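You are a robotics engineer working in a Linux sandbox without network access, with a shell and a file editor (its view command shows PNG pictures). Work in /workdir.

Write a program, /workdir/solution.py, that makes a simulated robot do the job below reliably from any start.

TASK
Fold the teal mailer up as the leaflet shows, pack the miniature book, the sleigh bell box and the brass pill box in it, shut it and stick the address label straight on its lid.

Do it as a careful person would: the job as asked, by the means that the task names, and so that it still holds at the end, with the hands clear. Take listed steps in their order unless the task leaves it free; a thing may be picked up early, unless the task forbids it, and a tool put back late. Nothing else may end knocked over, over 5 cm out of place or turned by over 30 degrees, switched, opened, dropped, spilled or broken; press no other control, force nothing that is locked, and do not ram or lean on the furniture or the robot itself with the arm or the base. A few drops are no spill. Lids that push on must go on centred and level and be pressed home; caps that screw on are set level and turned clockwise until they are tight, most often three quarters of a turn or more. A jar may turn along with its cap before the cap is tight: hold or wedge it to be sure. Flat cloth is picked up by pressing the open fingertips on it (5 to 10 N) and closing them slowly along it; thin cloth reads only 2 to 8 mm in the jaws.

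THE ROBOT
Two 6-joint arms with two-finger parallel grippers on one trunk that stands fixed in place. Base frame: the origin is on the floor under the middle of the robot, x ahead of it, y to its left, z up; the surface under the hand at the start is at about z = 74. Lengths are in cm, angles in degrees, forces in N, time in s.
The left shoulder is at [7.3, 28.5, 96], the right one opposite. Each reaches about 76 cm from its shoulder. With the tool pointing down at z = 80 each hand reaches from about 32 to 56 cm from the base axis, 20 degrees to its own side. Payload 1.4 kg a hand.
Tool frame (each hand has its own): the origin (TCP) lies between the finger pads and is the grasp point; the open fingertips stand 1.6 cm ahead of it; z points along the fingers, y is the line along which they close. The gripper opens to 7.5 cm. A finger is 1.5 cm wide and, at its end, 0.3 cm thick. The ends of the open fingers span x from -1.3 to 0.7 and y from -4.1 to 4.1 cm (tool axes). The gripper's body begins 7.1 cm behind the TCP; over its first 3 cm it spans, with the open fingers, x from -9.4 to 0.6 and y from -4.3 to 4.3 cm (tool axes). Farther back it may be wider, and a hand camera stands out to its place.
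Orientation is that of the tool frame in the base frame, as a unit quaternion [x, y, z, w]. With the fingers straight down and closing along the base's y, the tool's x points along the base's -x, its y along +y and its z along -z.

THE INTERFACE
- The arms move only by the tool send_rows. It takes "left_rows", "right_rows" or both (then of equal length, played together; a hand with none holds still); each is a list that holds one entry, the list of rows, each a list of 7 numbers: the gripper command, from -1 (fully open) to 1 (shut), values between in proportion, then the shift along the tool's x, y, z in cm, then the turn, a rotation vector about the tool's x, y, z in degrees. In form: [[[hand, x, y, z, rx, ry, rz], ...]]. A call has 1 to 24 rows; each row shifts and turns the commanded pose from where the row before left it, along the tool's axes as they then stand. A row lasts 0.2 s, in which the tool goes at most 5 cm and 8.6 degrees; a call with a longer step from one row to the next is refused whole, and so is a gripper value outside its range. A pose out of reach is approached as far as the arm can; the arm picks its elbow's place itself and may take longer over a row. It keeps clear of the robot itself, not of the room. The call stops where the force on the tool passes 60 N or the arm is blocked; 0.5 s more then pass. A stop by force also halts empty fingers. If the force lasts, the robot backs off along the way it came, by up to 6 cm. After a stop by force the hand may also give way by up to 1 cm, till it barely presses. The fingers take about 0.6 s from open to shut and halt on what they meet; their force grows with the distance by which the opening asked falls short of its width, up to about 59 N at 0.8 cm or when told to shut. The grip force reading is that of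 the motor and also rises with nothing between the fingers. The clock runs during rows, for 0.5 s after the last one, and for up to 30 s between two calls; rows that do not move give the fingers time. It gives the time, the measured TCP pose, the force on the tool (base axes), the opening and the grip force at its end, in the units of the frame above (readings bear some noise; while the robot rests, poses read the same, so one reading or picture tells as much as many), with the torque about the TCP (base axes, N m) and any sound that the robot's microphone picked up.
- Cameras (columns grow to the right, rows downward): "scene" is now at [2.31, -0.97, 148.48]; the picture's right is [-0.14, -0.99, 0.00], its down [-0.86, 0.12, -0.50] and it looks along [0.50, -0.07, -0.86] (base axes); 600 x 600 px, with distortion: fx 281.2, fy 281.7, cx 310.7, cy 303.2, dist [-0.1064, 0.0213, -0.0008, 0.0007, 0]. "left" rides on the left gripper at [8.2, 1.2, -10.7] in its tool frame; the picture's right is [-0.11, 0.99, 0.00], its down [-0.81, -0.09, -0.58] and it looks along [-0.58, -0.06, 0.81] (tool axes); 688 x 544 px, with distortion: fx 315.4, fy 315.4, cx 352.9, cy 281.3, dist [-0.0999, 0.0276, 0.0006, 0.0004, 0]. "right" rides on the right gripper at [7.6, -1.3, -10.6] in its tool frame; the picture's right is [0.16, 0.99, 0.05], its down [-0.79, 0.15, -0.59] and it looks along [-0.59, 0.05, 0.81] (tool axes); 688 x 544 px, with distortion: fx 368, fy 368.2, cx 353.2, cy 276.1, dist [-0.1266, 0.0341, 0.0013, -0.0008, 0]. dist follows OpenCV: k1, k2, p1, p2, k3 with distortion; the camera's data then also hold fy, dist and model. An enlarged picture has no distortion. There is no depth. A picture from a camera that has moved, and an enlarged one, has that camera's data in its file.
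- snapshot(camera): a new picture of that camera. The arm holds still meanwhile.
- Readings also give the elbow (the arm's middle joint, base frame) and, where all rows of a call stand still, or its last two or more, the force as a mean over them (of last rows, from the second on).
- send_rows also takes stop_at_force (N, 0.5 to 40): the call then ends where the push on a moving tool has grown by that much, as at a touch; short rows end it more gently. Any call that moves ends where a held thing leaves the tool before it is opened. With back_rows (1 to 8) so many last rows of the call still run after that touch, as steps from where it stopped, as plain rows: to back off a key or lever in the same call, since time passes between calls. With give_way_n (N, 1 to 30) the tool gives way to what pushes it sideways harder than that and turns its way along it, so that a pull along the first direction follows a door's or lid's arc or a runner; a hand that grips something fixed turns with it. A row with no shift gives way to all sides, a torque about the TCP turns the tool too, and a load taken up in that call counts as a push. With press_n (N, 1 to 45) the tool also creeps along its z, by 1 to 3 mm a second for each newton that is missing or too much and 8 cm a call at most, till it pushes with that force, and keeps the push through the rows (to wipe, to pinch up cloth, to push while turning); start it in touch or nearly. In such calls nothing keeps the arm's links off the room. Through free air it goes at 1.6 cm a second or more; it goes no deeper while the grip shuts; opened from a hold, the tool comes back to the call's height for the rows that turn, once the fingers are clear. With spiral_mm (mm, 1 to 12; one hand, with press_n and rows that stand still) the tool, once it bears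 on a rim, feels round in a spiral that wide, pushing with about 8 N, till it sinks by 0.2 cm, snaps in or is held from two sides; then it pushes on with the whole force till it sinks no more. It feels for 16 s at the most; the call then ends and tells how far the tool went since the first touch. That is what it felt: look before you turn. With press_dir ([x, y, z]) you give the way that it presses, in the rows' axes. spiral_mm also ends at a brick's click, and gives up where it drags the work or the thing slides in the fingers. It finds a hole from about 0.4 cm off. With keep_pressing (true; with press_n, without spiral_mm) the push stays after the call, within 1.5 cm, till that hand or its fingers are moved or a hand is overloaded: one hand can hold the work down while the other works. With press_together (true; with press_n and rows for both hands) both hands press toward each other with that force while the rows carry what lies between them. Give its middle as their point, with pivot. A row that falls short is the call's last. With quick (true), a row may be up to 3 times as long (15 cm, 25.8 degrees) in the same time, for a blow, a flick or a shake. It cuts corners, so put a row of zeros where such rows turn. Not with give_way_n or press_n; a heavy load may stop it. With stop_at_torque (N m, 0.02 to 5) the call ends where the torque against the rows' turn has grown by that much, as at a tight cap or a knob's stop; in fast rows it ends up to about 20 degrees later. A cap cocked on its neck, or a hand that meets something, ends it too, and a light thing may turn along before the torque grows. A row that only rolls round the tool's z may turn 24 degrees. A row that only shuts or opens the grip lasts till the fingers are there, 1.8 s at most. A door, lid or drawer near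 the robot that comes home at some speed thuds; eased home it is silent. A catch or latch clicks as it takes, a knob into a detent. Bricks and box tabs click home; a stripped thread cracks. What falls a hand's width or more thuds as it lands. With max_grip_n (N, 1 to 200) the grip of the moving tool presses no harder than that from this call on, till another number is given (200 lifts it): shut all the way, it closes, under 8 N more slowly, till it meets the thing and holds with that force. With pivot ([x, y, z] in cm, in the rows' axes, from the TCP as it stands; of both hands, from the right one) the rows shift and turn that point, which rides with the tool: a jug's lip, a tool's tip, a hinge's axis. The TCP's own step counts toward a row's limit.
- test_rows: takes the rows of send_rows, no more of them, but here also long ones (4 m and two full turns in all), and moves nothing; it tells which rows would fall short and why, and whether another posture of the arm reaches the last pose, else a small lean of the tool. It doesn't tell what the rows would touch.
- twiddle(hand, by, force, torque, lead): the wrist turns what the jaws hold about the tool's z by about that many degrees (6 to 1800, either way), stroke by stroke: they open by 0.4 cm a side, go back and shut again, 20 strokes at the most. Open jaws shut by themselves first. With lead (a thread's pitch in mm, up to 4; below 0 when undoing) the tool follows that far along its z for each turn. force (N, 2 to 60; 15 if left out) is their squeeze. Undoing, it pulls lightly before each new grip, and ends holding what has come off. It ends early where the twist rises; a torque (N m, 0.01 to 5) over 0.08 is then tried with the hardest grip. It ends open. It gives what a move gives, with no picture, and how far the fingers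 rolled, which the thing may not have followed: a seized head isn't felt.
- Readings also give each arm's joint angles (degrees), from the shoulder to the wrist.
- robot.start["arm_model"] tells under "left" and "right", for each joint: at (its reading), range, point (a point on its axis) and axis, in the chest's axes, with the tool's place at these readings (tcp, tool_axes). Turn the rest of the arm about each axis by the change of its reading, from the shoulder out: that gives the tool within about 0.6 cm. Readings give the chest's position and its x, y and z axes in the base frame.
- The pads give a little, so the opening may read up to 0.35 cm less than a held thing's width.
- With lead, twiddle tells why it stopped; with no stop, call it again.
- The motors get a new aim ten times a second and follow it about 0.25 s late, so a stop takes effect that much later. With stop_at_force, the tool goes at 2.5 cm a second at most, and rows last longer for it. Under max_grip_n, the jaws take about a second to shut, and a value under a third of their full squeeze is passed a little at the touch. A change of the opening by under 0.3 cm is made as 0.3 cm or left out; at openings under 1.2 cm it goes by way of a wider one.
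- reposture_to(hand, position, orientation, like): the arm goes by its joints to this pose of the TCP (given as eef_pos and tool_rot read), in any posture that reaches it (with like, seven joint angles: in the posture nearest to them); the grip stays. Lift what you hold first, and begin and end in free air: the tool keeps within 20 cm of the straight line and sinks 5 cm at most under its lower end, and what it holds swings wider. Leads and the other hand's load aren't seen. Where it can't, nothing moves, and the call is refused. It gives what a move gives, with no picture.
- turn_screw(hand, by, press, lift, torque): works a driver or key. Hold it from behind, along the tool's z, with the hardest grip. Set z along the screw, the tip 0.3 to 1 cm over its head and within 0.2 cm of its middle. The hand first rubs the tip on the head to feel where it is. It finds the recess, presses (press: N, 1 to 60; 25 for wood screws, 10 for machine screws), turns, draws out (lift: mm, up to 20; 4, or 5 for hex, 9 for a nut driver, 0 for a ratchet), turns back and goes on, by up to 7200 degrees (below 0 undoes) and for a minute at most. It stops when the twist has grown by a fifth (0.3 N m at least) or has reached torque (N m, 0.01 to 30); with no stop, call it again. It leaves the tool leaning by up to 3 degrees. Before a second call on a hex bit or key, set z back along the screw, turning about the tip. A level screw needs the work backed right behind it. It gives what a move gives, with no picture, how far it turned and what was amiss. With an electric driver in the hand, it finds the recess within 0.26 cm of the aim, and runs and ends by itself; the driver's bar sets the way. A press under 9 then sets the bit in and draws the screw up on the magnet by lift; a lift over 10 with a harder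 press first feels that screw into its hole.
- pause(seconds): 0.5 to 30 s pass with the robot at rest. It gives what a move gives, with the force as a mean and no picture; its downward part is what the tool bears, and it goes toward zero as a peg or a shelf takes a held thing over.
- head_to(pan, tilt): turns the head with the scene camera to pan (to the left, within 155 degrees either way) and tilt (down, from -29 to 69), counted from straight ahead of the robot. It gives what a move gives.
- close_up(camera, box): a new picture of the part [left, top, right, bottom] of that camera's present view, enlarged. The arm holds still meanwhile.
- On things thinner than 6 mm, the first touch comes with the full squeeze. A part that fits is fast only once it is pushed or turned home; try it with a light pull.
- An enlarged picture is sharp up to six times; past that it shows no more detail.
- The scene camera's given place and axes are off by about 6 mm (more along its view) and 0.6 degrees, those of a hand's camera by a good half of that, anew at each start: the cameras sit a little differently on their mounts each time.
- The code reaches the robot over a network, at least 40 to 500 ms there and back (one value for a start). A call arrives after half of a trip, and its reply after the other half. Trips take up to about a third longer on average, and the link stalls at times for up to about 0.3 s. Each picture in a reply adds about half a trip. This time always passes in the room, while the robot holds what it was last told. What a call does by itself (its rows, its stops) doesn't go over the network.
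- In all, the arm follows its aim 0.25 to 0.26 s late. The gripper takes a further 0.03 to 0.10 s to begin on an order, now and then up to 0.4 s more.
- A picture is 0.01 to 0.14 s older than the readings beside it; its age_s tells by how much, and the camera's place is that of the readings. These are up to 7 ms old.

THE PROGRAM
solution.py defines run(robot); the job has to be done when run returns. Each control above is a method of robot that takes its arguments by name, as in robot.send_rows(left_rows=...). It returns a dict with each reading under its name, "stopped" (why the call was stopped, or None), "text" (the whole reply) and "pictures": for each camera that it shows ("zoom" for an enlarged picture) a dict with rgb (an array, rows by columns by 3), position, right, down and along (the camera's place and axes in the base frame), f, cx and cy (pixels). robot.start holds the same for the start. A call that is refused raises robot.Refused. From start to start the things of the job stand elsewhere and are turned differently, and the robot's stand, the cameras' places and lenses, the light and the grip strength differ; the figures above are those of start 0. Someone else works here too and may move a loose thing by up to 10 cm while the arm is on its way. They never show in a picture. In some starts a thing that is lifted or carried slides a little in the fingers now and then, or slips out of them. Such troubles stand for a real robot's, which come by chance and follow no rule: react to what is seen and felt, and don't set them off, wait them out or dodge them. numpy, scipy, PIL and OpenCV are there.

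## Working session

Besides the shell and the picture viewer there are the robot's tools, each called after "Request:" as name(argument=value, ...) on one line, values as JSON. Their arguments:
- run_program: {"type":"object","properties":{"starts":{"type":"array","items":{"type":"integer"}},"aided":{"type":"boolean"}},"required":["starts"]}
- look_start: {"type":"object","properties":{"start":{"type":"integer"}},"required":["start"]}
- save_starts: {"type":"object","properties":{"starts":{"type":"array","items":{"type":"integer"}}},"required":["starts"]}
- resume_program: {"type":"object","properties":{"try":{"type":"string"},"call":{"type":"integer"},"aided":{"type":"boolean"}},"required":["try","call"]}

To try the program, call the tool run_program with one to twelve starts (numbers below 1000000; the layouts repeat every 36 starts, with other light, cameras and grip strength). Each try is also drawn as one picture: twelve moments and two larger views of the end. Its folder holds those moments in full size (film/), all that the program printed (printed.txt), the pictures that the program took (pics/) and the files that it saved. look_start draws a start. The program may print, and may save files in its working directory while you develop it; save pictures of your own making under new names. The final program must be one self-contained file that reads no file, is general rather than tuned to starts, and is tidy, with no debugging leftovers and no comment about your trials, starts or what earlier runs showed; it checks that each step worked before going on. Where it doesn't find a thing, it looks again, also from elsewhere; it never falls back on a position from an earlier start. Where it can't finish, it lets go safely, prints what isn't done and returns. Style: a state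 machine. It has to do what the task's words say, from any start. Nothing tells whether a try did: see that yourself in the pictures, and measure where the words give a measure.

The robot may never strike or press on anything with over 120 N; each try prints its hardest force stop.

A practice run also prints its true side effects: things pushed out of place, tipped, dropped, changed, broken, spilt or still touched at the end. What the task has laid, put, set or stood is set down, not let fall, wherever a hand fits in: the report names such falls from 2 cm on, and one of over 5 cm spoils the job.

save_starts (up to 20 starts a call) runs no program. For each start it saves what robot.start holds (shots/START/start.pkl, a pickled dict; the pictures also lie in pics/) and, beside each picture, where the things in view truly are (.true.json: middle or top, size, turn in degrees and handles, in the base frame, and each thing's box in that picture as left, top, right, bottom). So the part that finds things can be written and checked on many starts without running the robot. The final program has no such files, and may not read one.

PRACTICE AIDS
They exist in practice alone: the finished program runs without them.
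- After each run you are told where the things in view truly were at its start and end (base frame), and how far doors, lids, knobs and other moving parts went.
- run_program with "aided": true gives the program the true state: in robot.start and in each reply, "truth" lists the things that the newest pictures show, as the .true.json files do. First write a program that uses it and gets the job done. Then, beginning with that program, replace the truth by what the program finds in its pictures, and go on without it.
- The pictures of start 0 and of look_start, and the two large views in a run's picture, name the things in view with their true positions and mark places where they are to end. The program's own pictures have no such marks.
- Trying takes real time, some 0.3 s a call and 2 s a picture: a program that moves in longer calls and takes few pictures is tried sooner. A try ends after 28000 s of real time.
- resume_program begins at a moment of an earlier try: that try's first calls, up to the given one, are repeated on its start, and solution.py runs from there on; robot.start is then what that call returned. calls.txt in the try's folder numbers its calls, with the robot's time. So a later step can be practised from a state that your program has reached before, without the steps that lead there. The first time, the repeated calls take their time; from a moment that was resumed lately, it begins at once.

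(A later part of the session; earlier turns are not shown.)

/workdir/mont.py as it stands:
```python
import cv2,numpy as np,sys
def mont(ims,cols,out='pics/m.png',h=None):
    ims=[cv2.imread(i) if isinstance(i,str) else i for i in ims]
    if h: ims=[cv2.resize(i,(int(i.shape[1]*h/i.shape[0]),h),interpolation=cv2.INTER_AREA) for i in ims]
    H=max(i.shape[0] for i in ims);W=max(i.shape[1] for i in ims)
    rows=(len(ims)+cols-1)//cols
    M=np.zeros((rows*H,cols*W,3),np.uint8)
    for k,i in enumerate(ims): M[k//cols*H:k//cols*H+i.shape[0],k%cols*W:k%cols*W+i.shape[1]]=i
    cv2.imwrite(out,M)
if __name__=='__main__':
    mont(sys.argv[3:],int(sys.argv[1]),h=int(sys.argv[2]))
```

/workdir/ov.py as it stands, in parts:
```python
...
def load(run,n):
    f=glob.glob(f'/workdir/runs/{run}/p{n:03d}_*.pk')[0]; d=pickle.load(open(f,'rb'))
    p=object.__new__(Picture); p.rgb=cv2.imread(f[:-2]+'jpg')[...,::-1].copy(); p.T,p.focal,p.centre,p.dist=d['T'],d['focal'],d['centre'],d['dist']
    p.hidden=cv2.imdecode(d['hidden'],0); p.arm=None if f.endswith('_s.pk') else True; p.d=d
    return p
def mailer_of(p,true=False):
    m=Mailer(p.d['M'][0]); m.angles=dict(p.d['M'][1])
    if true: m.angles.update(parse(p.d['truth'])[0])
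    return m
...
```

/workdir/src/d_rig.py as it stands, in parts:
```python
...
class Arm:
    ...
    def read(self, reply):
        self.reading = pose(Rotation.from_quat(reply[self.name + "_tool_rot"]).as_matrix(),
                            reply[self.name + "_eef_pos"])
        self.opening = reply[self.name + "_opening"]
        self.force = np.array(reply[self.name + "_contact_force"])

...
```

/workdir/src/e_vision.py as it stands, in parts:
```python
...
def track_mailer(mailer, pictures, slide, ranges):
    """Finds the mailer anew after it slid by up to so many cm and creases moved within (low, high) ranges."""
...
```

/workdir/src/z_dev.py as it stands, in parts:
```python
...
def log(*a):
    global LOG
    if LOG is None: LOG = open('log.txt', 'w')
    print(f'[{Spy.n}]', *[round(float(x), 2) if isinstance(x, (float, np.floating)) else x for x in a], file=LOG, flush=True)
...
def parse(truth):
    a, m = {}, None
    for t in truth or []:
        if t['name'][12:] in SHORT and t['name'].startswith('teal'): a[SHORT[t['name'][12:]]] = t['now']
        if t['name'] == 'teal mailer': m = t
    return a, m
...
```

```bash
cd /workdir && ls runs/116_start14/p6[4-7]*.jpg | tr '\n' ' '; python3 mont.py 3 480 runs/116_start14/p637_s.jpg runs/116_start14/p657_s.jpg runs/116_start14/p669_s.jpg; for s in 4 17 18 22 23 24 61; do echo == $s; grep -n "steer" runs/116_start$s/log.txt | sed -n '6,11p' | cut -c1-150; done
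```

```text
runs/116_start14/p643_s.jpg runs/116_start14/p645_s.jpg runs/116_start14/p647_s.jpg runs/116_start14/p649_s.jpg runs/116_start14/p651_s.jpg runs/116_start14/p653_s.jpg runs/116_start14/p655_s.jpg runs/116_start14/p657_s.jpg runs/116_start14/p659_s.jpg runs/116_start14/p661_s.jpg runs/116_start14/p663_s.jpg runs/116_start14/p665_s.jpg runs/116_start14/p669_s.jpg runs/116_start14/p675_s.jpg runs/116_start14/p677_s.jpg runs/116_start14/p679_s.jpg == 4
288:[594] steer [0.8 0.  0.8] lid=54 tuck=116 Wl=93 Wr=95 @41.8,-6.2,-90 | [-4.5 -2.6 11.2] [-2.   4.  -1.7] 4.01
289:[596] steer [0.7 0.1 0.9] lid=61 tuck=117 Wl=93 Wr=95 @41.8,-6.2,-90 | [-4.6 -3.1 10.1] [-2.3  3.3 -1.4] 4.01
290:[598] steer [0.5 0.4 1. ] lid=62 tuck=116 Wl=93 Wr=95 @41.8,-6.2,-90 | [-4.9 -3.6  9.3] [-2.8  2.9 -1.9] 4.03
291:[600] steer [0.5 0.4 1. ] lid=66 tuck=113 Wl=93 Wr=95 @41.8,-6.2,-90 | [-4.9 -3.8  8.8] [-2.9  2.3 -2.1] 4.05
292:[602] steer [0.2 0.4 0.5] lid=70 tuck=110 Wl=93 Wr=95 @41.8,-6.2,-90 | [-4.9 -4.2  8.1] [-3.4  2.2 -2.1] 4.05
293:[604] steer [0.5 0.3 0.4] lid=73 tuck=100 Wl=93 Wr=95 @41.8,-6.2,-90 | [-4.8 -4.4  7.8] [ 0.  -2.3 -2. ] 4.0
== 17
299:[590] steer [ 1.  -0.1  0.9] lid=51 tuck=117 Wl=92 Wr=94 @42.0,-2.8,-90 | [-4.4 -2.3 11.3] [ 1.9 -0.8  2.1] 3.88
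300:[592] steer [1.  0.  1.1] lid=55 tuck=119 Wl=92 Wr=94 @42.0,-2.8,-90 | [-4.5 -2.8 10.4] [ 2.5 -3.3  2.4] 3.88
301:[594] steer [0.7 0.1 0.9] lid=62 tuck=116 Wl=92 Wr=94 @42.1,-2.8,-90 | [-4.5 -3.4  9.2] [ 2.3 -4.   1.9] 3.88
302:[596] steer [0.3 0.1 0.5] lid=66 tuck=111 Wl=92 Wr=94 @42.1,-2.8,-90 | [-4.6 -3.9  8.3] [ 2.  -3.   0.6] 4.22
303:[598] steer [0.4 0.3 0.3] lid=72 tuck=101 Wl=92 Wr=94 @42.1,-2.8,-90 | [-4.8 -4.4  7.7] [ 1.4 -3.7 -1.1] 3.91
304:[600] steer [0.9 0.3 0.5] lid=73 tuck=99 Wl=92 Wr=94 @42.1,-2.8,-90 | [-4.8 -4.4  7.6] [ 2.7 -6.6  0.4] 4.46
== 18
340:[647] steer [ 0.8 -0.2  0.8] lid=54 tuck=115 Wl=91 Wr=94 @42.3,4.2,-92 | [-4.4 -2.5 11.2] [-0.2  4.5 -2. ] 4.05
341:[649] steer [ 0.7 -0.1  0.9] lid=60 tuck=115 Wl=91 Wr=94 @42.3,4.2,-92 | [-4.4 -3.1 10.2] [ 0.1  3.4 -2. ] 4.05
342:[651] steer [ 0.6 -0.1  0.9] lid=62 tuck=114 Wl=91 Wr=94 @42.3,4.2,-92 | [-4.4 -3.5  9.2] [-0.5  3.2 -1.8] 4.07
343:[653] steer [ 0.5 -0.1  0.7] lid=66 tuck=111 Wl=91 Wr=94 @42.3,4.2,-92 | [-4.4 -3.8  8.5] [-0.4  2.2 -1.9] 4.07
344:[655] steer [ 0.2 -0.   0.3] lid=70 tuck=108 Wl=91 Wr=94 @42.3,4.2,-92 | [-4.5 -4.1  7.9] [-0.5  1.8 -1.3] 4.07
345:[657] steer [0.3 0.1 0.4] lid=72 tuck=101 Wl=91 Wr=94 @42.3,4.2,-92 | [-4.6 -4.5  7.8] [ 0.2 -1.1 -3.3] 3.99
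== 22
322:[625] steer [ 0.6 -0.3  0.4] lid=52 tuck=115 Wl=92 Wr=94 @39.1,-5.1,-90 | [-4.2 -2.8 10.8] [-0.3  2.3 -1.2] 3.89
323:[627] steer [ 0.5 -0.2  0.4] lid=58 tuck=116 Wl=92 Wr=94 @39.1,-5.1,-90 | [-4.2 -3.3  9.7] [-0.2  1.4 -1.5] 3.89
324:[629] steer [ 0.2 -0.2  0.1] lid=65 tuck=113 Wl=92 Wr=94 @39.1,-5.1,-90 | [-4.3 -3.9  8.4] [ 0.2  0.8 -2.1] 3.89
325:[631] steer [-0.1 -0.3 -0.2] lid=70 tuck=107 Wl=92 Wr=94 @39.1,-5.1,-90 | [-4.2 -4.3  7.5] [-0.   1.  -2.9] 4.03
326:[633] steer [0.2 0.2 0.3] lid=71 tuck=102 Wl=92 Wr=94 @39.1,-5.1,-90 | [-4.7 -4.6  7.8] [ 1.  -1.8 -3.4] 4.03
327:[635] steer [-0.5 -0.9 -1. ] lid=84 tuck=95 Wl=92 Wr=94 @39.1,-5.1,-90 | [-3.6 -6.   6.2] [ 1.4 -2.5 -1.3] 4.36
== 23
315:[633] steer [ 0.2 -0.2  0.1] lid=57 tuck=109 Wl=92 Wr=93 @39.0,5.3,-89 | [-4.3 -3.2 10.5] [ 0.7  4.7 -2.6] 4.11
316:[635] steer [ 0.3 -0.2  0.2] lid=62 tuck=110 Wl=92 Wr=93 @39.0,5.3,-89 | [-4.3 -3.6  9.5] [ 0.2  4.8 -2.6] 4.11
317:[637] steer [ 0.2 -0.2  0.2] lid=68 tuck=109 Wl=92 Wr=93 @39.0,5.3,-89 | [-4.3 -4.   8.4] [-0.6  4.5 -3.1] 4.11
318:[639] steer [ 0.2 -0.1  0.3] lid=70 tuck=109 Wl=92 Wr=93 @39.0,5.3,-89 | [-4.3 -4.1  8.1] [-1.   3.8 -4.4] 4.07
319:[641] steer [0.1 0.2 0.5] lid=74 tuck=100 Wl=92 Wr=93 @39.0,5.3,-89 | [-4.7 -4.7  7.9] [-0.3 -1.3 -4.7] 4.0
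320:[643] steer [1.  0.1 0.6] lid=74 tuck=100 Wl=92 Wr=93 @39.0,5.3,-89 | [-4.6 -4.4  7.7] [ 0.5 -5.  -4.2] 4.48
== 24
325:[633] steer [ 0.3 -0.6 -0.1] lid=60 tuck=109 Wl=94 Tr=83 Wr=92 @40.5,-1.4,-87 | [-3.9 -3.1 10.4] [-0.5  4.2 -2.7] 4.14
326:[635] steer [ 0.3 -0.5  0.2] lid=62 tuck=108 Wl=94 Tr=83 Wr=92 @40.5,-1.4,-87 | [-4.  -3.5  9.5] [-1.   5.  -3.5] 4.14
327:[637] steer [ 0.3 -0.5  0.3] lid=67 tuck=108 Wl=94 Tr=83 Wr=92 @40.5,-1.4,-87 | [-4.  -3.8  8.6] [-1.2  4.9 -3.8] 4.14
328:[639] steer [ 0.3 -0.4  0.3] lid=70 tuck=107 Wl=94 Tr=83 Wr=92 @40.5,-1.4,-87 | [-4.1 -4.   8.1] [-1.3  4.5 -4.6] 4.14
329:[641] steer [ 0.5 -0.3  0.4] lid=72 tuck=100 Wl=94 Wr=92 @40.5,-1.4,-87 | [-4.2 -4.3  7.9] [ 0.  -1.9 -3.5] 4.05
330:[643] steer [ 0.9 -0.3  0.5] lid=74 tuck=99 Wl=94 Tr=83 Wr=92 @40.5,-1.4,-87 | [-4.2 -4.5  7.7] [ 0.3 -4.  -3.5] 4.33
== 61
326:[612] steer [ 0.8 -0.   0.6] lid=56 tuck=116 Wl=94 Wr=95 @41.1,-1.8,-89 | [-4.4 -2.6 11. ] [-1.5  2.   0.3] 4.1
327:[614] steer [0.9 0.5 1.1] lid=55 tuck=119 Wl=94 Wr=95 @41.1,-1.8,-89 | [-5.  -2.8 10.4] [-0.4 -1.2  1.6] 4.1
328:[616] steer [0.5 0.5 1. ] lid=60 tuck=117 Wl=94 Wr=95 @41.1,-1.8,-89 | [-5.1 -3.6  9.4] [-0.1 -1.7  0.9] 4.1
329:[618] steer [0.1 0.5 0.6] lid=66 tuck=111 Wl=94 Wr=95 @41.1,-1.8,-89 | [-5.1 -4.2  8.4] [ 0.1 -1.8 -0.2] 4.1
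330:[620] steer [-0.1  0.5  0.5] lid=68 tuck=108 Wl=94 Wr=95 @41.1,-1.8,-89 | [-5.  -4.4  8.1] [-0.1 -0.4 -1.3] 4.1
331:[622] steer [0.3 0.5 0.5] lid=72 tuck=101 Wl=94 Wr=95 @41.1,-1.8,-89 | [-5.  -4.5  7.9] [ 1.1 -2.4 -2.2] 4.03
```

View /workdir/pics/m.png

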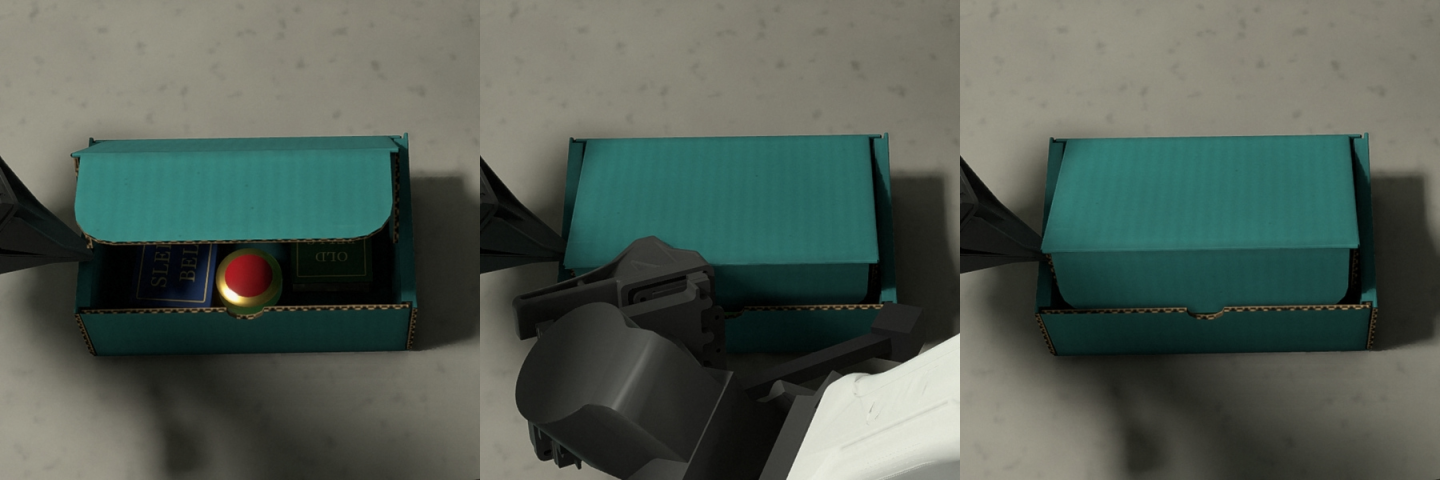

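```bash
cd /workdir && cat src/h_pack.py; grep -n "^PILL_BOX\|^BELL_BOX\|^BOOK\|^Thing\|^THINGS" -A1 src/e_vision.py; ./ly 116_start14 490 560 200 | grep -v "^\[...\] shut"
```

```text
IN_VIEW = np.array([2.0, 0.0, 8.0])
PADS = TIP - 0.8 * Z


class Packing(Folding):
    """Packs the things in a row: the pill box in the middle, the others on either side of it."""

    pill_radius = 2.3

    def spot(self, thing):
        """Where the head sees a thing's top, in the box or on the table."""
        top = pose(p=(0, 0, thing.high + 0.5))
        for pan, tilt, middle in ((0, 62, -30), (-15, 55, -35), (0, 62, 10)):
            found = (find_thing(self.overview(), thing, self.mailer.T @ top, 10, 0.15)
                     or find_thing(self.rig.picture(), thing, pose(p=(44, middle, self.table)) @ top, 34, 0.25))
            if found:
                log('at', thing.name, apply(inv(self.mailer.T), found[0][:3, 3])[:2])
                return found[0]
            self.turn_head(pan, tilt)
        raise Trouble(f"the {thing.name} is not to be seen")

    def inspect(self, thing, top):
        """A thing's pose and width as the right hand's camera sees it from above."""
        arm = self.rig.right
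        obstacles, sight = self.obstacles(arm), unit(IN_VIEW - arm.camera_at)
        for _ in range(3):
            views = [arm.within_reach(top @ tip_at(0, turn(Z, heading) @ hand((20, 0)), IN_VIEW), IN_VIEW, 10, 60)
                     for heading in (0, 180, 30, 210, -30, 150, 60, 240, -60, 120, 90, -90)]
            view = max(views, key=lambda T: min(arm.room(T, obstacles), 3) - round(10 * T[2, :3] @ sight, 1))
            self.swing({arm: Station(view, OPEN)})
            self.rig.wait()
            found = find_thing(self.rig.picture(arm), thing, top, 15, 0.08)
            if not found:
                break
            log(thing.name, found[0][:2, 3], rotvec(found[0])[2], found[1], true_of(thing.name))
            if apart(top, found[0])[0] < 3:
                return found
            top = found[0]
        raise Trouble(f"the {thing.name} does not show in the hand's camera")

    def pick(self, thing, top):
        """Grips a thing across its width and lifts it; gives the lean of the hand that holds it."""
        arm, row = self.rig.right, None
        if thing is PILL_BOX:
            row = self.mailer.T[:3, 1] if self.boxed(top) else (self.spot(BOOK) - self.spot(BELL_BOX))[:3, 3]
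        top, width = self.inspect(thing, top)
        if thing is PILL_BOX:
            top, width = pose(pointing(Z, row) @ DOWN, top[:3, 3]), 1.57 * width
        obstacles = self.obstacles(arm)

        def grasp(heading, lean, tilt, lift=0.0):
            R = top[:3, :3] @ turn(Z, heading) @ turn(X, tilt) @ hand((-lean, 0))
            return tip_at((*top[:2, 3], self.table + 1.4 + lift), R, PADS)

        def merit(option):
            room = min(2.5, *(arm.room(grasp(*option, lift), obstacles) for lift in (0, 4)))
            return room + 0.01 * option[1] - 0.08 * abs(option[2]) - 0.001 * apart(arm.aim, grasp(*option))[1]

        option = max(product((0, 180), (28, 20, 10, 0, -10), (0, -5, 5, -10, 10)), key=merit)
        at = partial(grasp, *option)
        self.swing({arm: Station(at(4), min(width + 1.6, OPEN))})
        self.rig.move({arm: [at(1), Station(at(-0.2), None, -1.5 * Z)]}, 3)
        lift = (arm.pose() - at(0))[2, 3]
        self.peek(f'down {option} {merit(option):.1f} {lift:.2f}', arm)
        for height in np.arange(lift, 1.2, 0.3):
            if self.shut(arm, [at(height), Station(at(height + 0.1), 0.0)], 10) < width + 0.05 + 0.1 * self.attempt:
                break
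            # The tray's rim is in the jaws too, so the next grip is a little higher.
            self.rig.move({arm: [Station(arm.aim, min(width + 1.6, OPEN))] * 4})
        self.rig.move({arm: [at(4)]}, 4)
        if not 3.3 < arm.opening < width + 1:
            raise Trouble(f"the {thing.name} is not in the fingers")
        return option[1]

    def stow(self, thing, side, lean):
        """Carries the held thing into the box and sets it on the floor, in the middle or to one side."""
        arm, width = self.rig.right, self.rig.right.opening + 0.1
        depth, back = (0.9, 35) if side else (-1.6, 26)
        droop = 0.55 * thing.long * abs(math.sin(math.radians(back - lean)))
        if not side:
            self.pill_radius = width / 2

        def at(out, lift, tilt=14, opening=None, force=0.0, nearer=0.0):
            point = (side * (self.pill_radius + width / 2 + out), depth - nearer, CARD + 0.9 + 0.04 * tilt * abs(side) + lift)
            return self.station(point, turn(Y, -side * tilt) @ sided(1, 0, -back), opening, -force * Z, PADS)

        if not self.boxed(arm.aim):
            beside = self.station((17, -1, 5.5 + droop), sided(1, 0, -back), spot=PADS)
            self.swing({arm: beside}, 10)
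            self.rig.move({arm: [raised(beside, 4)]})
        self.rig.move({arm: [at(0.6, HIGH + 1.5 + droop, nearer=1.0)]})
        self.peek('over', arm)
        if arm.opening < 3:
            raise Trouble(f"the {thing.name} slipped from the fingers")
        self.rig.move({arm: [at(0.6, 4 + droop), at(0.6, 1 + droop), at(0.6, 0, force=2), at(0, 0, 8, force=1.5)]}, 3)
        self.peek('set', arm)
        self.rig.move({arm: [at(0, 0, 8, width + 0.6)] * 4 + [at(0, 2.5, 8), at(-0.5, HIGH + 1.5, 8, nearer=0.5),
                             at(-0.5, HIGH + 4, 8, nearer=depth + 3)]}, 4, max_grip_n=200)

    def boxed(self, T, across=9.0, depth=6.0):
        return (np.abs(apply(inv(self.mailer.T), T[:3, 3])[:2]) < (across, depth)).all()

    def pack(self, thing, side):
        limits = (7, 4.5) if self.attempt > 2 else (5.9, 2) if side else (1.2, 3.4)
        self.look()
        top = self.spot(thing)
        if not self.boxed(top, *limits):
            self.stow(thing, side, self.pick(thing, top))
            self.withdraw(1)
            self.look()
            top = self.spot(thing)
        return self.boxed(top, *limits)
337:Thing = namedtuple("Thing", "name colour long wide high")
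338:PILL_BOX = Thing("pill box", Colour(0, 20, 0.55), 3.0, 3.0, 1.7)
339:BOOK = Thing("book", Colour(112, 38, 0.22), 6.8, 5.0, 1.6)
340:BELL_BOX = Thing("sleigh bell box", Colour(228, 24, 0.4), 7.5, 4.8, 2.0)
341:THINGS = PILL_BOX, BOOK, BELL_BOX
342-
[496] over @40.4,8.5,-91 | [0.3 -2.4 8. ] [-0.3 0. 0.8] 4.06
[498] set @40.4,8.5,-91 | [0.5 -1.6 0.4] [-0.5 0.3 -1.9] 4.06
[502] at pill box [1.05 -1.65]
[503] STATE pack the sleigh bell box 
[506] at sleigh bell box [32.99 5.31]
[509] sleigh bell box [45.96 -24.59] -27.9 5.2 [(45.9, -25.0, 76.4, -29.0, 0)]
[512] down (0, 28, 0) 2.8 0.06 Wr=4 @40.4,8.5,-91 | [33.1 6.4 0.8] [0.4 0.5 -3.2] 6.77
[519] over @40.4,8.5,-91 | [-4.9 -0. 8.7] [0.5 -0.3 1.5] 5.03
[521] set @40.4,8.5,-91 | [-5. 1.1 0.9] [0.6 0.4 -1.5] 5.03
[526] at sleigh bell box [-4.13 -0. ]
[527] STATE pack the book 
[530] at book [27.26 18.05]
[533] book [57.87 -18.71] 102.09 5.28 [(58.0, -19.3, 76.3, 13.0, 0)]
[536] down (180, 10, 5) 2.2 0.39 Wr=4 @40.4,8.5,-91 | [27. 18.1 1. ] [-0.4 0.3 -3.2] 6.9
[543] over Wr=4 @40.4,8.5,-91 | [5.7 0.3 9.9] [-0.3 -0.6 1.6] 5.17
[545] set Wr=4 @40.4,8.5,-91 | [4.6 1.5 1.3] [-0.3 0.2 -2.9] 5.13
[549] at book [4.65 0.9 ]
[550] STATE make room for the lid 
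[560] STATE fold the right wing 
```

```bash
cd /workdir && tail -c 1500 runs/116_start14/printed.txt; ls runs/116_start14 | grep -v "^p[0-9]\|^ck"; cat src/z_dev.py | head -75; for s in 4 14 17 18 22 23 24 61; do echo == $s; grep "^\[...\] at " runs/116_start$s/log.txt | awk '{printf "%s | ", $0}' | sed 's/\[...\] at //g' | cut -c1-400; echo; done
```

```text
Not done: shut the lid
calls.txt
film
film.png
log.txt
pics
printed.txt
solution.py


import pickle, traceback, time, glob
np.set_printoptions(precision=2, suppress=True, linewidth=220)
LOG = None
def log(*a):
    global LOG
    if LOG is None: LOG = open('log.txt', 'w')
    print(f'[{Spy.n}]', *[round(float(x), 2) if isinstance(x, (float, np.floating)) else x for x in a], file=LOG, flush=True)
SHORT = {'front wall': 'front', 'back wall': 'back', 'lid': 'lid', 'tuck flap': 'tuck'}
for _w, _s in (('left', -1), ('right', 1)):
    SHORT.update({f'{_w} outer wall': ('outer', _s), f'{_w} wall top': ('top', _s), f'{_w} inner wall': ('inner', _s), f'{_w} front ear': ('front ear', _s), f'{_w} back ear': ('back ear', _s), f'{_w} lid wing': ('wing', _s)})
def nm(n): return n if isinstance(n, str) else {'outer': 'O', 'top': 'T', 'inner': 'I', 'front ear': 'FE', 'back ear': 'BE', 'wing': 'W'}[n[0]] + 'l r'[n[1] + 1]
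def fmt(a, least=.9): return ' '.join(f'{nm(n)}={a[n]:.0f}' for n in NAMES if n in a and abs(a[n]) > least)
def truth_text():
    a, m = parse(Spy.truth)
    return fmt({k: v for k, v in a.items() if abs(v - 90) > (7 if 'ear' in k[0] else 6 if k[0] in ('top', 'inner') else 4) or k in ('lid', 'tuck') or k[0] == 'wing'}, 2.5) + (f" @{m['centre'][0]},{m['centre'][1]},{m['yaw']:.0f}" + f" tilt{m['tilt']}" * (m['tilt'] > 0) if m else '')
def parse(truth):
    a, m = {}, None
    for t in truth or []:
        if t['name'][12:] in SHORT and t['name'].startswith('teal'): a[SHORT[t['name'][12:]]] = t['now']
        if t['name'] == 'teal mailer': m = t
    return a, m
class Spy:
    n = 0; truth = None; still = False
    def __init__(s, robot): s.r = robot; s.start = robot.start; s.Refused = robot.Refused
    def __getattr__(s, name):
        def f(**k):
            r = getattr(s.r, name)(**k); Spy.n += 1
            if r['pictures']:
                Spy.truth = (Spy.truth if Spy.still else []) + (r.get('truth') or [])
            Spy.still = bool(r['pictures'])
            extra = [l for l in r['text'].splitlines() if not l.startswith(('left_', 'right_', 'clock', 'chest', 'head pan', 'stops so far', 'left joints allow', 'right joints allow'))]
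            if extra and not r['pictures']: log('TEXT', extra)
            return r
        return f
_pic = Rig.picture
def _picture(self, arm=None, box=None):
    p = _pic(self, arm, box); tag = f'p{Spy.n:03d}_{arm.name[0] if arm else "s"}'
    cv2.imwrite(tag + '.jpg', p.rgb[..., ::-1], [cv2.IMWRITE_JPEG_QUALITY, 97, cv2.IMWRITE_JPEG_SAMPLING_FACTOR, cv2.IMWRITE_JPEG_SAMPLING_FACTOR_444])
    m = JOB.mailer
    pickle.dump(dict(T=p.T, focal=p.focal, centre=p.centre, dist=p.dist, hidden=cv2.imencode('.png', p.hidden)[1], truth=Spy.truth, M=m and (m.T, dict(m.angles)), hands={a.side: (a.pose(), a.opening) for a in self.arms.values()}), open(tag + '.pk', 'wb'))
    return p
Rig.picture = _picture
def plain(o):
    if type(o).__module__ == Arm.__module__ and not isinstance(o, type): return {'__c': type(o).__name__, **{k: plain(v) for k, v in vars(o).items() if k not in ('robot', 'teal', 'arm', 'arms')}}
    return o
def unplain(d):
    if isinstance(d, dict) and '__c' in d:
        o = object.__new__(globals()[d['__c']]); vars(o).update({k: unplain(v) for k, v in d.items() if k != '__c'}); return o
    return d
def restore(path, robot):
    state, d = pickle.load(open(path, 'rb')); job = unplain(d)
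    job.arms = job.rig.arms = {-1: job.rig.left, 1: job.rig.right}; job.rig.robot = robot; vars(job.rig).setdefault('clicks', 0)
    return state, job
def run(robot):
    global JOB
    robot = Spy(robot)
    if robot.start.get('clock', 1) > 0:
        clock = lambda r: float(open(f'/workdir/runs/{r[0]}/calls.txt').readlines()[int(r[1]) - 1].split()[1])
        r = min([(x + '::').split(':') for x in RESUME.split()], key=lambda r: abs(clock(r) - robot.start['clock']))
        state, job = restore(f'/workdir/runs/{r[0]}/ck{int(r[1]):03d}.pkl', robot); Spy.n = int(r[1]); state, stop = r[2].replace('_', ' ') or FROM or state, r[3].replace('_', ' ') or STOP
    else:
        state, stop, job = None, STOP, Job(robot)
    JOB = job
    full = lambda n: n and next(k for k in job.states() if n in k)
    try:
        job.run(full(state), full(stop) or None)
        log('END cpu', time.process_time())
    except Exception:
        log('\n'.join(l for l in traceback.format_exc().splitlines() if l.strip(' ~^'))[-700:])
== 4
pill box [37.33 -0.85] | book [40.49  6.57] | sleigh bell box [28.62 -3.83] | pill box [-0.07 -1.88] | sleigh bell box [28.48 -3.74] | sleigh bell box [-4.88  0.37] | book [40.4   6.71] | book [5.03 0.52] | 

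== 14
pill box [29.88 12.65] | book [27.24 17.97] | sleigh bell box [33.    5.32] | pill box [ 1.05 -1.65] | sleigh bell box [32.99  5.31] | sleigh bell box [-4.13 -0.  ] | book [27.26 18.05] | book [4.65 0.9 ] | 

== 17
pill box [30.05  3.91] | book [29.4  -3.31] | sleigh bell box [34.1   8.98] | pill box [ 0.45 -2.1 ] | sleigh bell box [34.09  9.  ] | sleigh bell box [33.57  6.11] | sleigh bell box [-4.8  -0.15] | book [29.4  -3.61] | book [4.58 0.15] | 

== 18
pill box [34.44  7.8 ] | book [30.02  2.66] | sleigh bell box [39.55 11.6 ] | pill box [ 0.08 -1.95] | sleigh bell box [39.58 11.62] | sleigh bell box [-4.95  0.45] | book [30.12  2.96] | book [17.74 -0.91] | book [4.95 0.37] | 

== 22
pill box [32.02 12.91] | book [29.37 20.91] | sleigh bell box [30.67  5.73] | pill box [ 0.75 -2.18] | sleigh bell box [30.7   5.79] | sleigh bell box [-4.35  0.  ] | book [29.35 20.84] | book [5.03 0.  ] | 

== 23
pill box [28.59 11.2 ] | book [30.98 17.44] | sleigh bell box [29.47  4.06] | pill box [ 0.45 -2.1 ] | sleigh bell box [29.48  4.1 ] | sleigh bell box [-4.95 -0.  ] | book [31.14 17.69] | book [ 4.57 -0.23] | 

== 24
pill box [32.52 -1.26] | book [40.03 -0.73] | sleigh bell box [26.29 -0.46] | pill box [ 0.37 -1.8 ] | sleigh bell box [26.19 -0.37] | sleigh bell box [-4.57  0.38] | book [40.03 -0.37] | book [4.72 0.51] | 

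== 61
pill box [33.71  0.54] | book [25.3   0.97] | sleigh bell box [40.53  3.33] | pill box [ 0.  -2.1] | sleigh bell box [40.54  3.33] | sleigh bell box [-4.73  0.23] | book [25.42  0.68] | book [4.65 0.22] | 
```

View /workdir/runs/116_start14/p637_s.jpg

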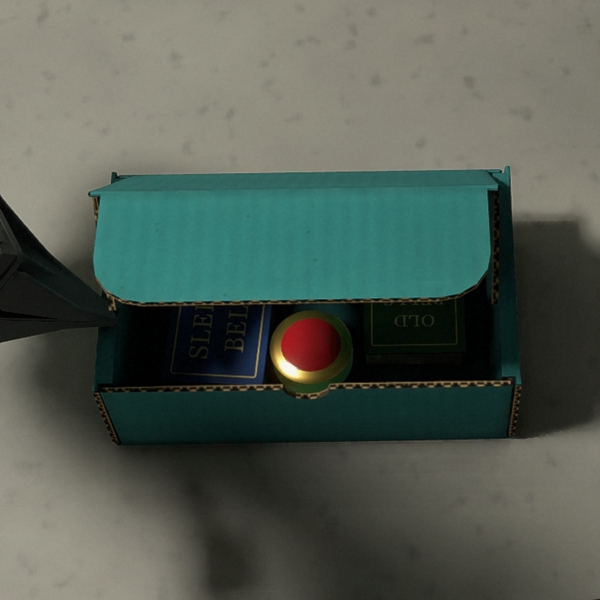

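```bash
cd /workdir && grep -n "def track_mailer" -A34 src/e_vision.py; cat ov.py | head -50; grep -l "STATE shut the lid 1" runs/1*/log.txt
```

```text
236:def track_mailer(mailer, pictures, slide, ranges):
237-    """Finds the mailer anew after it slid by up to so many cm and creases moved within (low, high) ranges."""
238-    cameras = [(0.15, 0.4) if picture.arm else (0.02, 0.02) for picture in pictures]
239-
240-    def steady(unknown):
241-        return ~np.any([carried_by(name) for name in unknown] + [np.zeros(len(NAMES), bool)], axis=0)
242-
243-    for reach in (slide, slide / 3):
244-        search_place(mailer, pictures[0], reach, steady(ranges))
245-    fit_mailer(mailer, pictures, min(slide, 0.5), {}, cameras, (0.5, 0.3), steady(ranges))
246-    unknown = sorted(ranges, key=NAMES.index)
247-    for k, name in enumerate(unknown):
248-        using, (low, high) = carried_by(name) & steady(unknown[k + 1:]), ranges[name]
249-        mailer.angles[name] = max(np.arange(low, high + 1, 2.0 if using.sum() > 3 else 4.0),
250-                                  key=lambda angle: agreement(mailer.places({name: angle}), pictures, using, 0.35))
251-    loose = {name: 6.0 if name in ranges else 1.5 for name in NAMES[1:]}
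252-    return fit_mailer(mailer, pictures, min(slide, 0.3), loose, cameras, (0.5, 0.3, 0.2, 0.2))[:2]
253-
254-
255-TIP_CORNER = np.array([0.62, 3.88, 1.6])
256-
257-
258-def sight_fingertips(arm, pictures):
259-    """The camera's place on the hand, from the open fingertips' dark outlines against the table."""
260-    lens, rays = pictures[0], []
261-    grey = np.percentile([picture.rgb[..., 1] for picture in pictures], 70, axis=0).astype(np.float32)
262-    for side in (-1, 1):
263-        corner = TIP_CORNER * [1, side, 1]
264-        tip, root = lens.pixels(apply(inv(arm.mount()), [corner, corner + [0.1, 0.1 * side, -1.6]]))
265-        along, steps = unit(root - tip), np.arange(-36, 36, 0.25)
266-        spots = tip + steps[:, None, None] * along + steps[None, :, None] * [along[1], -along[0]]
267-        patch = sample(grey, spots)
268-        dark = patch < (np.median(patch[:40]) + np.percentile(patch[-20:], 10)) / 2
269-        _, parts = cv2.connectedComponents(dark.astype(np.uint8))
270-        finger = parts == np.bincount(parts[-1][dark[-1]], minlength=1).argmax()
import sys,pickle,runpy,glob,numpy as np,cv2
S=runpy.run_path('/workdir/solution.py'); globals().update({k:v for k,v in S.items() if not k.startswith('__')})
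def load(run,n):
    f=glob.glob(f'/workdir/runs/{run}/p{n:03d}_*.pk')[0]; d=pickle.load(open(f,'rb'))
    p=object.__new__(Picture); p.rgb=cv2.imread(f[:-2]+'jpg')[...,::-1].copy(); p.T,p.focal,p.centre,p.dist=d['T'],d['focal'],d['centre'],d['dist']
    p.hidden=cv2.imdecode(d['hidden'],0); p.arm=None if f.endswith('_s.pk') else True; p.d=d
    return p
def mailer_of(p,true=False):
    m=Mailer(p.d['M'][0]); m.angles=dict(p.d['M'][1])
    if true: m.angles.update(parse(p.d['truth'])[0])
    return m
def draw(p,m,reach=.25,gamma=.6):
    im=np.uint8(255*(p.rgb[...,::-1]/255.)**gamma).copy()
    pts,_,px,nr=visible_rim(p,m.places())
    if len(pts):
        miss,found=find_edges(p,px,nr,in_pixels(p,pts,reach))
        for q,f in zip(px,found): cv2.circle(im,tuple(np.int32(q.round())),1,(0,255,255) if f else (0,0,255),-1)
    return im
def show(*ims,h=520):
    cv2.imwrite('/workdir/pics/m.png',np.hstack([cv2.resize(i,(round(i.shape[1]*h/i.shape[0]),h)) for i in ims]))
runs/101_start6/log.txt
runs/105_start9/log.txt
runs/115_start11/log.txt
runs/116_start14/log.txt
```

```bash
cd /workdir && cat > t.py <<'E'
from ov import *
import re
for run in ('101_start6','105_start9','115_start11','116_start14'):
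    L=open(f'runs/{run}/log.txt').read().split('STATE lower the lid')[-1]
    for n in re.findall(r'\[(\d+)\] LOOK.*lid=',L)[:4]:
        p=load(run,int(n)); m=mailer_of(p); m.angles.update(lid=40,tuck=58)
        e,k=track_mailer(m,[p],1.5,{'lid':(20,72),'tuck':(45,110)})
        print(run,n,round(m.angles['lid']),round(m.angles['tuck']),k.sum(),round(e.sum()),{a:b for a,b in parse(p.d['truth'])[0].items() if a in('lid','tuck')})
E
python3 t.py; grep -A3 "STATE shut the lid 1" runs/101_start6/log.txt runs/105_start9/log.txt runs/115_start11/log.txt | cut -c1-170
```

```text
101_start6 616 49 53 289 387 {'lid': 34.6, 'tuck': 49.7}
101_start6 627 51 57 256 337 {'lid': 35.2, 'tuck': 62.2}
101_start6 638 54 45 258 333 {'lid': 35.4, 'tuck': 66.2}
105_start9 574 35 65 277 364 {'lid': 36.3, 'tuck': 0.7}
105_start9 617 53 45 287 354 {}
105_start9 620 53 61 288 361 {'tuck': -24.9, 'lid': 53.8}
105_start9 668 55 73 285 365 {}
115_start11 669 42 58 288 413 {'lid': 35.2, 'tuck': 48.9}
115_start11 696 48 49 281 391 {'lid': 35.2, 'tuck': 67.7}
115_start11 723 49 61 254 360 {'lid': 36.9, 'tuck': 69.4}
115_start11 750 49 57 261 356 {'lid': 37.8, 'tuck': 69.5}
116_start14 637 42 56 294 424 {'lid': 35.5, 'tuck': 48.2}
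116_start14 669 59 77 264 346 {'tuck': 103.3, 'lid': 64.9}
116_start14 701 61 77 260 346 {'tuck': 102.9, 'lid': 66.7}
116_start14 733 61 77 272 351 {'tuck': 102.6, 'lid': 66.9}
runs/101_start6/log.txt:[628] STATE shut the lid 1
runs/101_start6/log.txt-[633] tucked lid=52 tuck=108 Tl=94 Il=86 Wl=93 Wr=92 @39.8,3.3,-89 | [-4.1 -3.1 11.1] [-1.9  6.5 -3.3] 4.02
runs/101_start6/log.txt-[635] entered lid=63 tuck=116 Tl=94 Il=86 Wl=93 @39.8,3.3,-89 | [-4.3 -3.5  9.1] [-1.5  4.7 -2.1] 4.02
runs/101_start6/log.txt-[638] LOOK [40.   3.1] -88.8 lid=53 tuck=31 290/411 tuck:23/66 | true lid=35 tuck=66 Tl=94 Il=86 Wl=93 @39.8,3.3,-89
--
runs/105_start9/log.txt:[618] STATE shut the lid 1
runs/105_start9/log.txt-[620] LOOK [39.6  4.7] -89.8  234/333 | true lid=54 tuck=-25 Wl=92 Wr=93 @39.8,4.6,-90
runs/105_start9/log.txt-[622] left 356 173 miss [-0.16  0.03 -0.05]
runs/105_start9/log.txt-[622] sight left 356 173 [-0.08  0.13 -0.01] [-0.    0.02  0.  ]
--
runs/115_start11/log.txt:[697] STATE shut the lid 1
runs/115_start11/log.txt-[702] steer [-2.1  0.2 -0.1] lid=64 tuck=68 Wl=95 Wr=92 @40.6,5.1,-88 | [-4.8 -6.5 11.3] [-0.9  5.6 -4.9] 5.08
runs/115_start11/log.txt-[704] steer [ 0.6  0.1 -0. ] lid=55 tuck=86 Wl=95 Wr=92 @40.6,5.1,-88 | [-4.5 -3.5 11.2] [-0.4  3.5 -3.3] 4.79
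runs/115_start11/log.txt-[706] steer [0.6 0.  0. ] lid=55 tuck=95 Wl=95 Wr=92 @40.6,5.1,-88 | [-4.5 -3.2 11. ] [ 0.1  3.7 -2.5] 4.51
```

```bash
cd /workdir && ./ly 115_start11 680 724 150 | grep "steer\|LOOK"; grep -h "entered" runs/101_start6/log.txt | cut -c1-150; grep -h "steer" runs/11[0-5]_*/log.txt | grep -E "lid=(69|70|71) " | sed -E 's/.*(lid=[0-9]+ tuck=[0-9]+).*\| \[ *([^]]*)\].*/\1 \2/' | awk '{print $NF}' | sort -n | tr '\n' ' '
```

```text
[681] steer [0.2 -0.1 0.1] lid=58 tuck=93 Wl=95 Wr=92 @40.5,5.1,-88 | [-4.4 -3.4 10.9] [-1.7 6.2 -2.7] 4.38
[683] steer [0.7 -0.1 0.6] lid=54 tuck=110 Wl=95 Wr=92 @40.5,5.1,-88 | [-4.3 -2.6 11.4] [-2.5 7.3 -2.8] 4.09
[685] steer [1.1 0.1 1.2] lid=49 tuck=115 Wl=95 Wr=92 @40.5,5.1,-88 | [-4.6 -2.2 11.6] [-2.8 6.5 -2.7] 4.09
[687] steer [1.1 0.3 1.5] lid=53 tuck=118 Wl=95 Wr=92 @40.5,5.1,-88 | [-4.8 -2.6 10.8] [-2.5 4.9 -2. ] 4.09
[689] steer [1. 0.4 1.5] lid=59 tuck=117 Wl=95 Wr=92 @40.5,5.1,-88 | [-4.9 -3. 9.9] [-1.9 3.7 -1. ] 4.09
[691] steer [0.7 0.6 1.5] lid=61 tuck=116 Wl=95 Wr=92 @40.5,5.1,-88 | [-5.1 -3.5 9.4] [-1.8 3. -1.3] 4.09
[693] steer [0.6 0.6 1.4] lid=62 tuck=115 Wl=95 Wr=92 @40.5,5.1,-88 | [-5.1 -3.6 9.2] [-1.8 2.7 -1.6] 4.09
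[696] LOOK [40.4 5.5] -88.0 lid=48 258/367 @40.5,5.1,-88
[702] steer [-2.1 0.2 -0.1] lid=64 tuck=68 Wl=95 Wr=92 @40.6,5.1,-88 | [-4.8 -6.5 11.3] [-0.9 5.6 -4.9] 5.08
[704] steer [0.6 0.1 -0. ] lid=55 tuck=86 Wl=95 Wr=92 @40.6,5.1,-88 | [-4.5 -3.5 11.2] [-0.4 3.5 -3.3] 4.79
[706] steer [0.6 0. 0. ] lid=55 tuck=95 Wl=95 Wr=92 @40.6,5.1,-88 | [-4.5 -3.2 11. ] [0.1 3.7 -2.5] 4.51
[708] steer [0.6 -0.2 0.1] lid=54 tuck=103 Wl=95 Wr=92 @40.6,5.1,-88 | [-4.3 -3. 11. ] [-0.1 4.2 -2.3] 4.23
[710] steer [0.7 -0.4 0.4] lid=52 tuck=112 Wl=95 Wr=92 @40.6,5.1,-88 | [-4. -2.6 11.1] [-0.8 5.1 -2.3] 3.92
[712] steer [0.8 -0.4 0.7] lid=52 tuck=114 Wl=95 Wr=92 @40.6,5.1,-88 | [-4.1 -2.5 11.1] [-1.8 5.6 -2.6] 3.92
[714] steer [1. -0.3 1.1] lid=56 tuck=117 Wl=95 Wr=92 @40.6,5.1,-88 | [-4.1 -2.8 10.4] [-2.2 5.5 -2.3] 3.95
[716] steer [1. -0.1 1.3] lid=60 tuck=118 Wl=95 Wr=92 @40.6,5.1,-88 | [-4.3 -3.1 9.6] [-2.5 4.7 -1.9] 3.95
[718] steer [0.8 0.2 1.2] lid=63 tuck=117 Wl=95 Wr=92 @40.6,5.1,-88 | [-4.6 -3.5 9. ] [-2.6 3.7 -1.9] 3.95
[720] steer [0.7 0.2 1. ] lid=64 tuck=116 Wl=95 Wr=92 @40.6,5.1,-88 | [-4.6 -3.6 8.9] [-2.3 2.9 -2. ] 3.95
[723] LOOK [40.5 5.5] -87.8 lid=48 259/359 @40.6,5.1,-88
[624] entered lid=63 tuck=112 Tl=94 Il=86 Wl=93 @39.8,3.3,-89 | [-4.5 -3.8  9.1] [-1.5  5.6 -2.5] 4.02
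[635] entered lid=63 tuck=116 Tl=94 Il=86 Wl=93 @39.8,3.3,-89 | [-4.3 -3.5  9.1] [-1.5  4.7 -2.1] 4.02
7.8 7.8 7.9 7.9 7.9 8. 8.1 8.2 8.2 8.2 8.2 
```

```bash
cd /workdir && cat rolls2.py; python3 rolls2.py 116 | cut -c1-330
```

```text
import sys,re,glob,pickle,math
from ov import parse
for run in sys.argv[1:]:
  for d in sorted(glob.glob(f'runs/{run}_start*')):
    out=None
    for l in open(d+'/log.txt'):
        l=re.sub(r' +',' ',l).replace('[ ','[')
        if 'STATE' in l or 'END' in l:
            if out: print(out)
            out=None
            m=re.search(r'STATE roll the (\w)\w+ side over ?(\d?)',l)
            if m: s=1 if m[1]=='r' else -1; out=f"{d[5:].replace('_start','/')} {m[1]}{m[2]}"
        elif out:
            m=re.match(r'\[(\d+)\] (squeezed|leaned|palm|eased|flat)',l)
            if m:
                f=glob.glob(f'{d}/p{int(m[1]):03d}_s.pk')
                if not f: continue
                a=parse(pickle.load(open(f[0],'rb'))['truth'])[0]
                O,T,I=(math.radians(a[k,s]) for k in('outer','top','inner'))
                x=9.82+6.31*math.cos(O)+.67*math.cos(O+T)+6.39*math.cos(O+T+I); z=.15+6.31*math.sin(O)+.67*math.sin(O+T)+6.39*math.sin(O+T+I)
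                out+=f" {m[2][:2]}:O{a['outer',s]:.0f} {x:.2f},{z:.2f}"
            if 'click' in l and 'TEXT' in l: out+=' C'*l.count('click')
116/12 r sq:O88 5.64,2.42 sq:O90 6.60,1.51 sq:O91 8.18,0.69 le:O90 9.19,0.42 pa:O90 9.20,0.41 le:O90 9.19,0.42 pa:O90 9.19,0.40 le:O90 9.19,0.41 pa:O90 9.19,0.33 le:O90 9.19,0.36 pa:O90 9.19,0.36
116/12 r1 sq:O90 9.20,0.40 le:O90 9.19,0.42 pa:O90 9.19,0.41 le:O90 9.19,0.42 pa:O90 9.19,0.40 le:O90 9.19,0.40 pa:O90 9.19,0.24 le:O90 9.19,0.37 pa:O90 9.20,0.36
116/12 r2 sq:O90 9.19,0.40 le:O90 9.19,0.41 pa:O90 9.19,0.40 le:O90 9.19,0.40 pa:O90 9.19,0.40 le:O90 9.20,0.39 pa:O90 9.19,0.39 le:O90 9.19,0.39 pa:O90 9.19,0.38
116/12 r3 sq:O90 9.19,0.40 le:O90 9.19,0.41 pa:O90 9.19,0.40 le:O90 9.19,0.40 pa:O90 9.19,0.39 le:O90 9.19,0.38 pa:O90 9.20,0.25 le:O90 9.20,0.35 pa:O90 9.20,0.34
116/14 r sq:O90 8.04,0.34 sq:O90 9.20,0.28 le:O90 9.19,0.19 C C pa:O90 9.21,0.12
116/14 l sq:O90 8.10,0.33 sq:O90 9.20,0.28 le:O90 9.20,0.30 pa:O90 9.21,0.28 le:O90 9.20,0.28 pa:O90 9.20,0.25 le:O90 9.20,0.20 C C pa:O90 9.20,0.16
116/17 r sq:O90 9.20,0.20 C C le:O90 9.20,0.18 pa:O90 9.19,0.17
116/17 l C C sq:O90 9.19,0.19 le:O90 9.19,0.18 pa:O90 9.20,0.16
116/18 r sq:O90 9.19,0.24 le:O90 9.19,0.23 pa:O90 9.20,0.21 le:O90 9.20,0.21 C C pa:O90 9.21,0.19
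116/18 l sq:O90 9.20,0.33 le:O90 9.19,0.31 C C pa:O90 9.20,0.11
116/22 r sq:O90 9.19,0.30 le:O90 9.05,0.31 pa:O90 9.07,0.31 le:O90 9.20,0.30 pa:O90 9.20,0.25 le:O90 9.20,0.20 C C pa:O90 9.20,0.11
116/22 l sq:O90 8.89,0.31 sq:O90 9.20,0.28 le:O90 9.20,0.30 pa:O90 9.19,0.23 C C le:O90 9.19,0.19 pa:O90 9.20,0.16
116/23 r sq:O90 9.19,0.40 le:O90 9.18,0.40 pa:O90 9.19,0.40 le:O90 9.19,0.41 pa:O90 9.19,0.39 le:O90 9.19,0.40 pa:O90 9.20,0.19 C C le:O90 9.20,0.20 pa:O90 9.21,0.19
116/23 l sq:O90 9.20,0.30 le:O90 9.20,0.28 C C pa:O90 9.19,0.18
116/24 r sq:O90 9.19,0.27 le:O90 9.19,0.26 C C pa:O90 9.19,0.18
116/24 l sq:O90 9.20,0.31 le:O90 9.19,0.30 pa:O90 9.19,0.29 le:O90 9.19,0.30 pa:O90 9.20,0.29 le:O90 9.20,0.30 pa:O90 9.20,0.29 le:O90 9.19,0.31 pa:O90 9.20,0.29
116/24 l1 sq:O90 9.20,0.31 le:O90 9.20,0.31 pa:O90 9.20,0.30 le:O90 9.20,0.31 pa:O90 9.20,0.30 le:O90 9.20,0.30 C C pa:O90 9.20,0.18
116/26 r sq:O90 9.19,0.31 le:O90 9.18,0.31 pa:O90 9.19,0.32 le:O90 9.19,0.30 pa:O90 9.19,0.31 le:O90 9.20,0.28 pa:O90 9.19,0.29 le:O90 9.19,0.30 pa:O90 9.20,0.29
116/26 r1
116/26 r2
116/26 r3 sq:O90 9.20,0.24 le:O90 9.21,0.24 pa:O90 9.19,0.23 le:O90 9.20,0.22 pa:O90 9.21,0.20 C C le:O90 9.20,0.17 pa:O90 9.20,0.09
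116/26 l sq:O85 3.34,5.71 sq:O91 2.72,5.69 sq:O91 2.70,5.73 le:O91 2.90,4.74 pa:O91 2.95,4.57 le:O90 2.95,4.62 pa:O91 2.95,4.58 le:O90 3.00,4.67 pa:O90 2.98,4.63 le:O90 2.97,4.57 pa:O90 2.97,4.57
116/26 l1 sq:O89 7.24,0.36 sq:O90 7.81,0.34 sq:O90 9.18,0.24 C C le:O90 9.20,0.17 pa:O90 9.20,0.16
116/4 r sq:O90 9.20,0.33 le:O90 9.19,0.31 C C pa:O90 9.20,0.18
116/4 l sq:O90 9.19,0.31 le:O90 8.73,0.32 pa:O90 8.76,0.32 le:O90 9.20,0.31 pa:O90 9.19,0.29 le:O90 9.20,0.19 C C pa:O90 9.21,0.04
116/61 r sq:O90 9.20,0.39 le:O90 9.20,0.31 pa:O90 9.20,0.31 le:O90 9.20,0.34 pa:O90 9.19,0.33 le:O90 9.20,0.32 C C pa:O90 9.19,0.18
116/61 l sq:O90 9.19,0.32 le:O90 9.19,0.31 C C pa:O90 9.20,0.18
```

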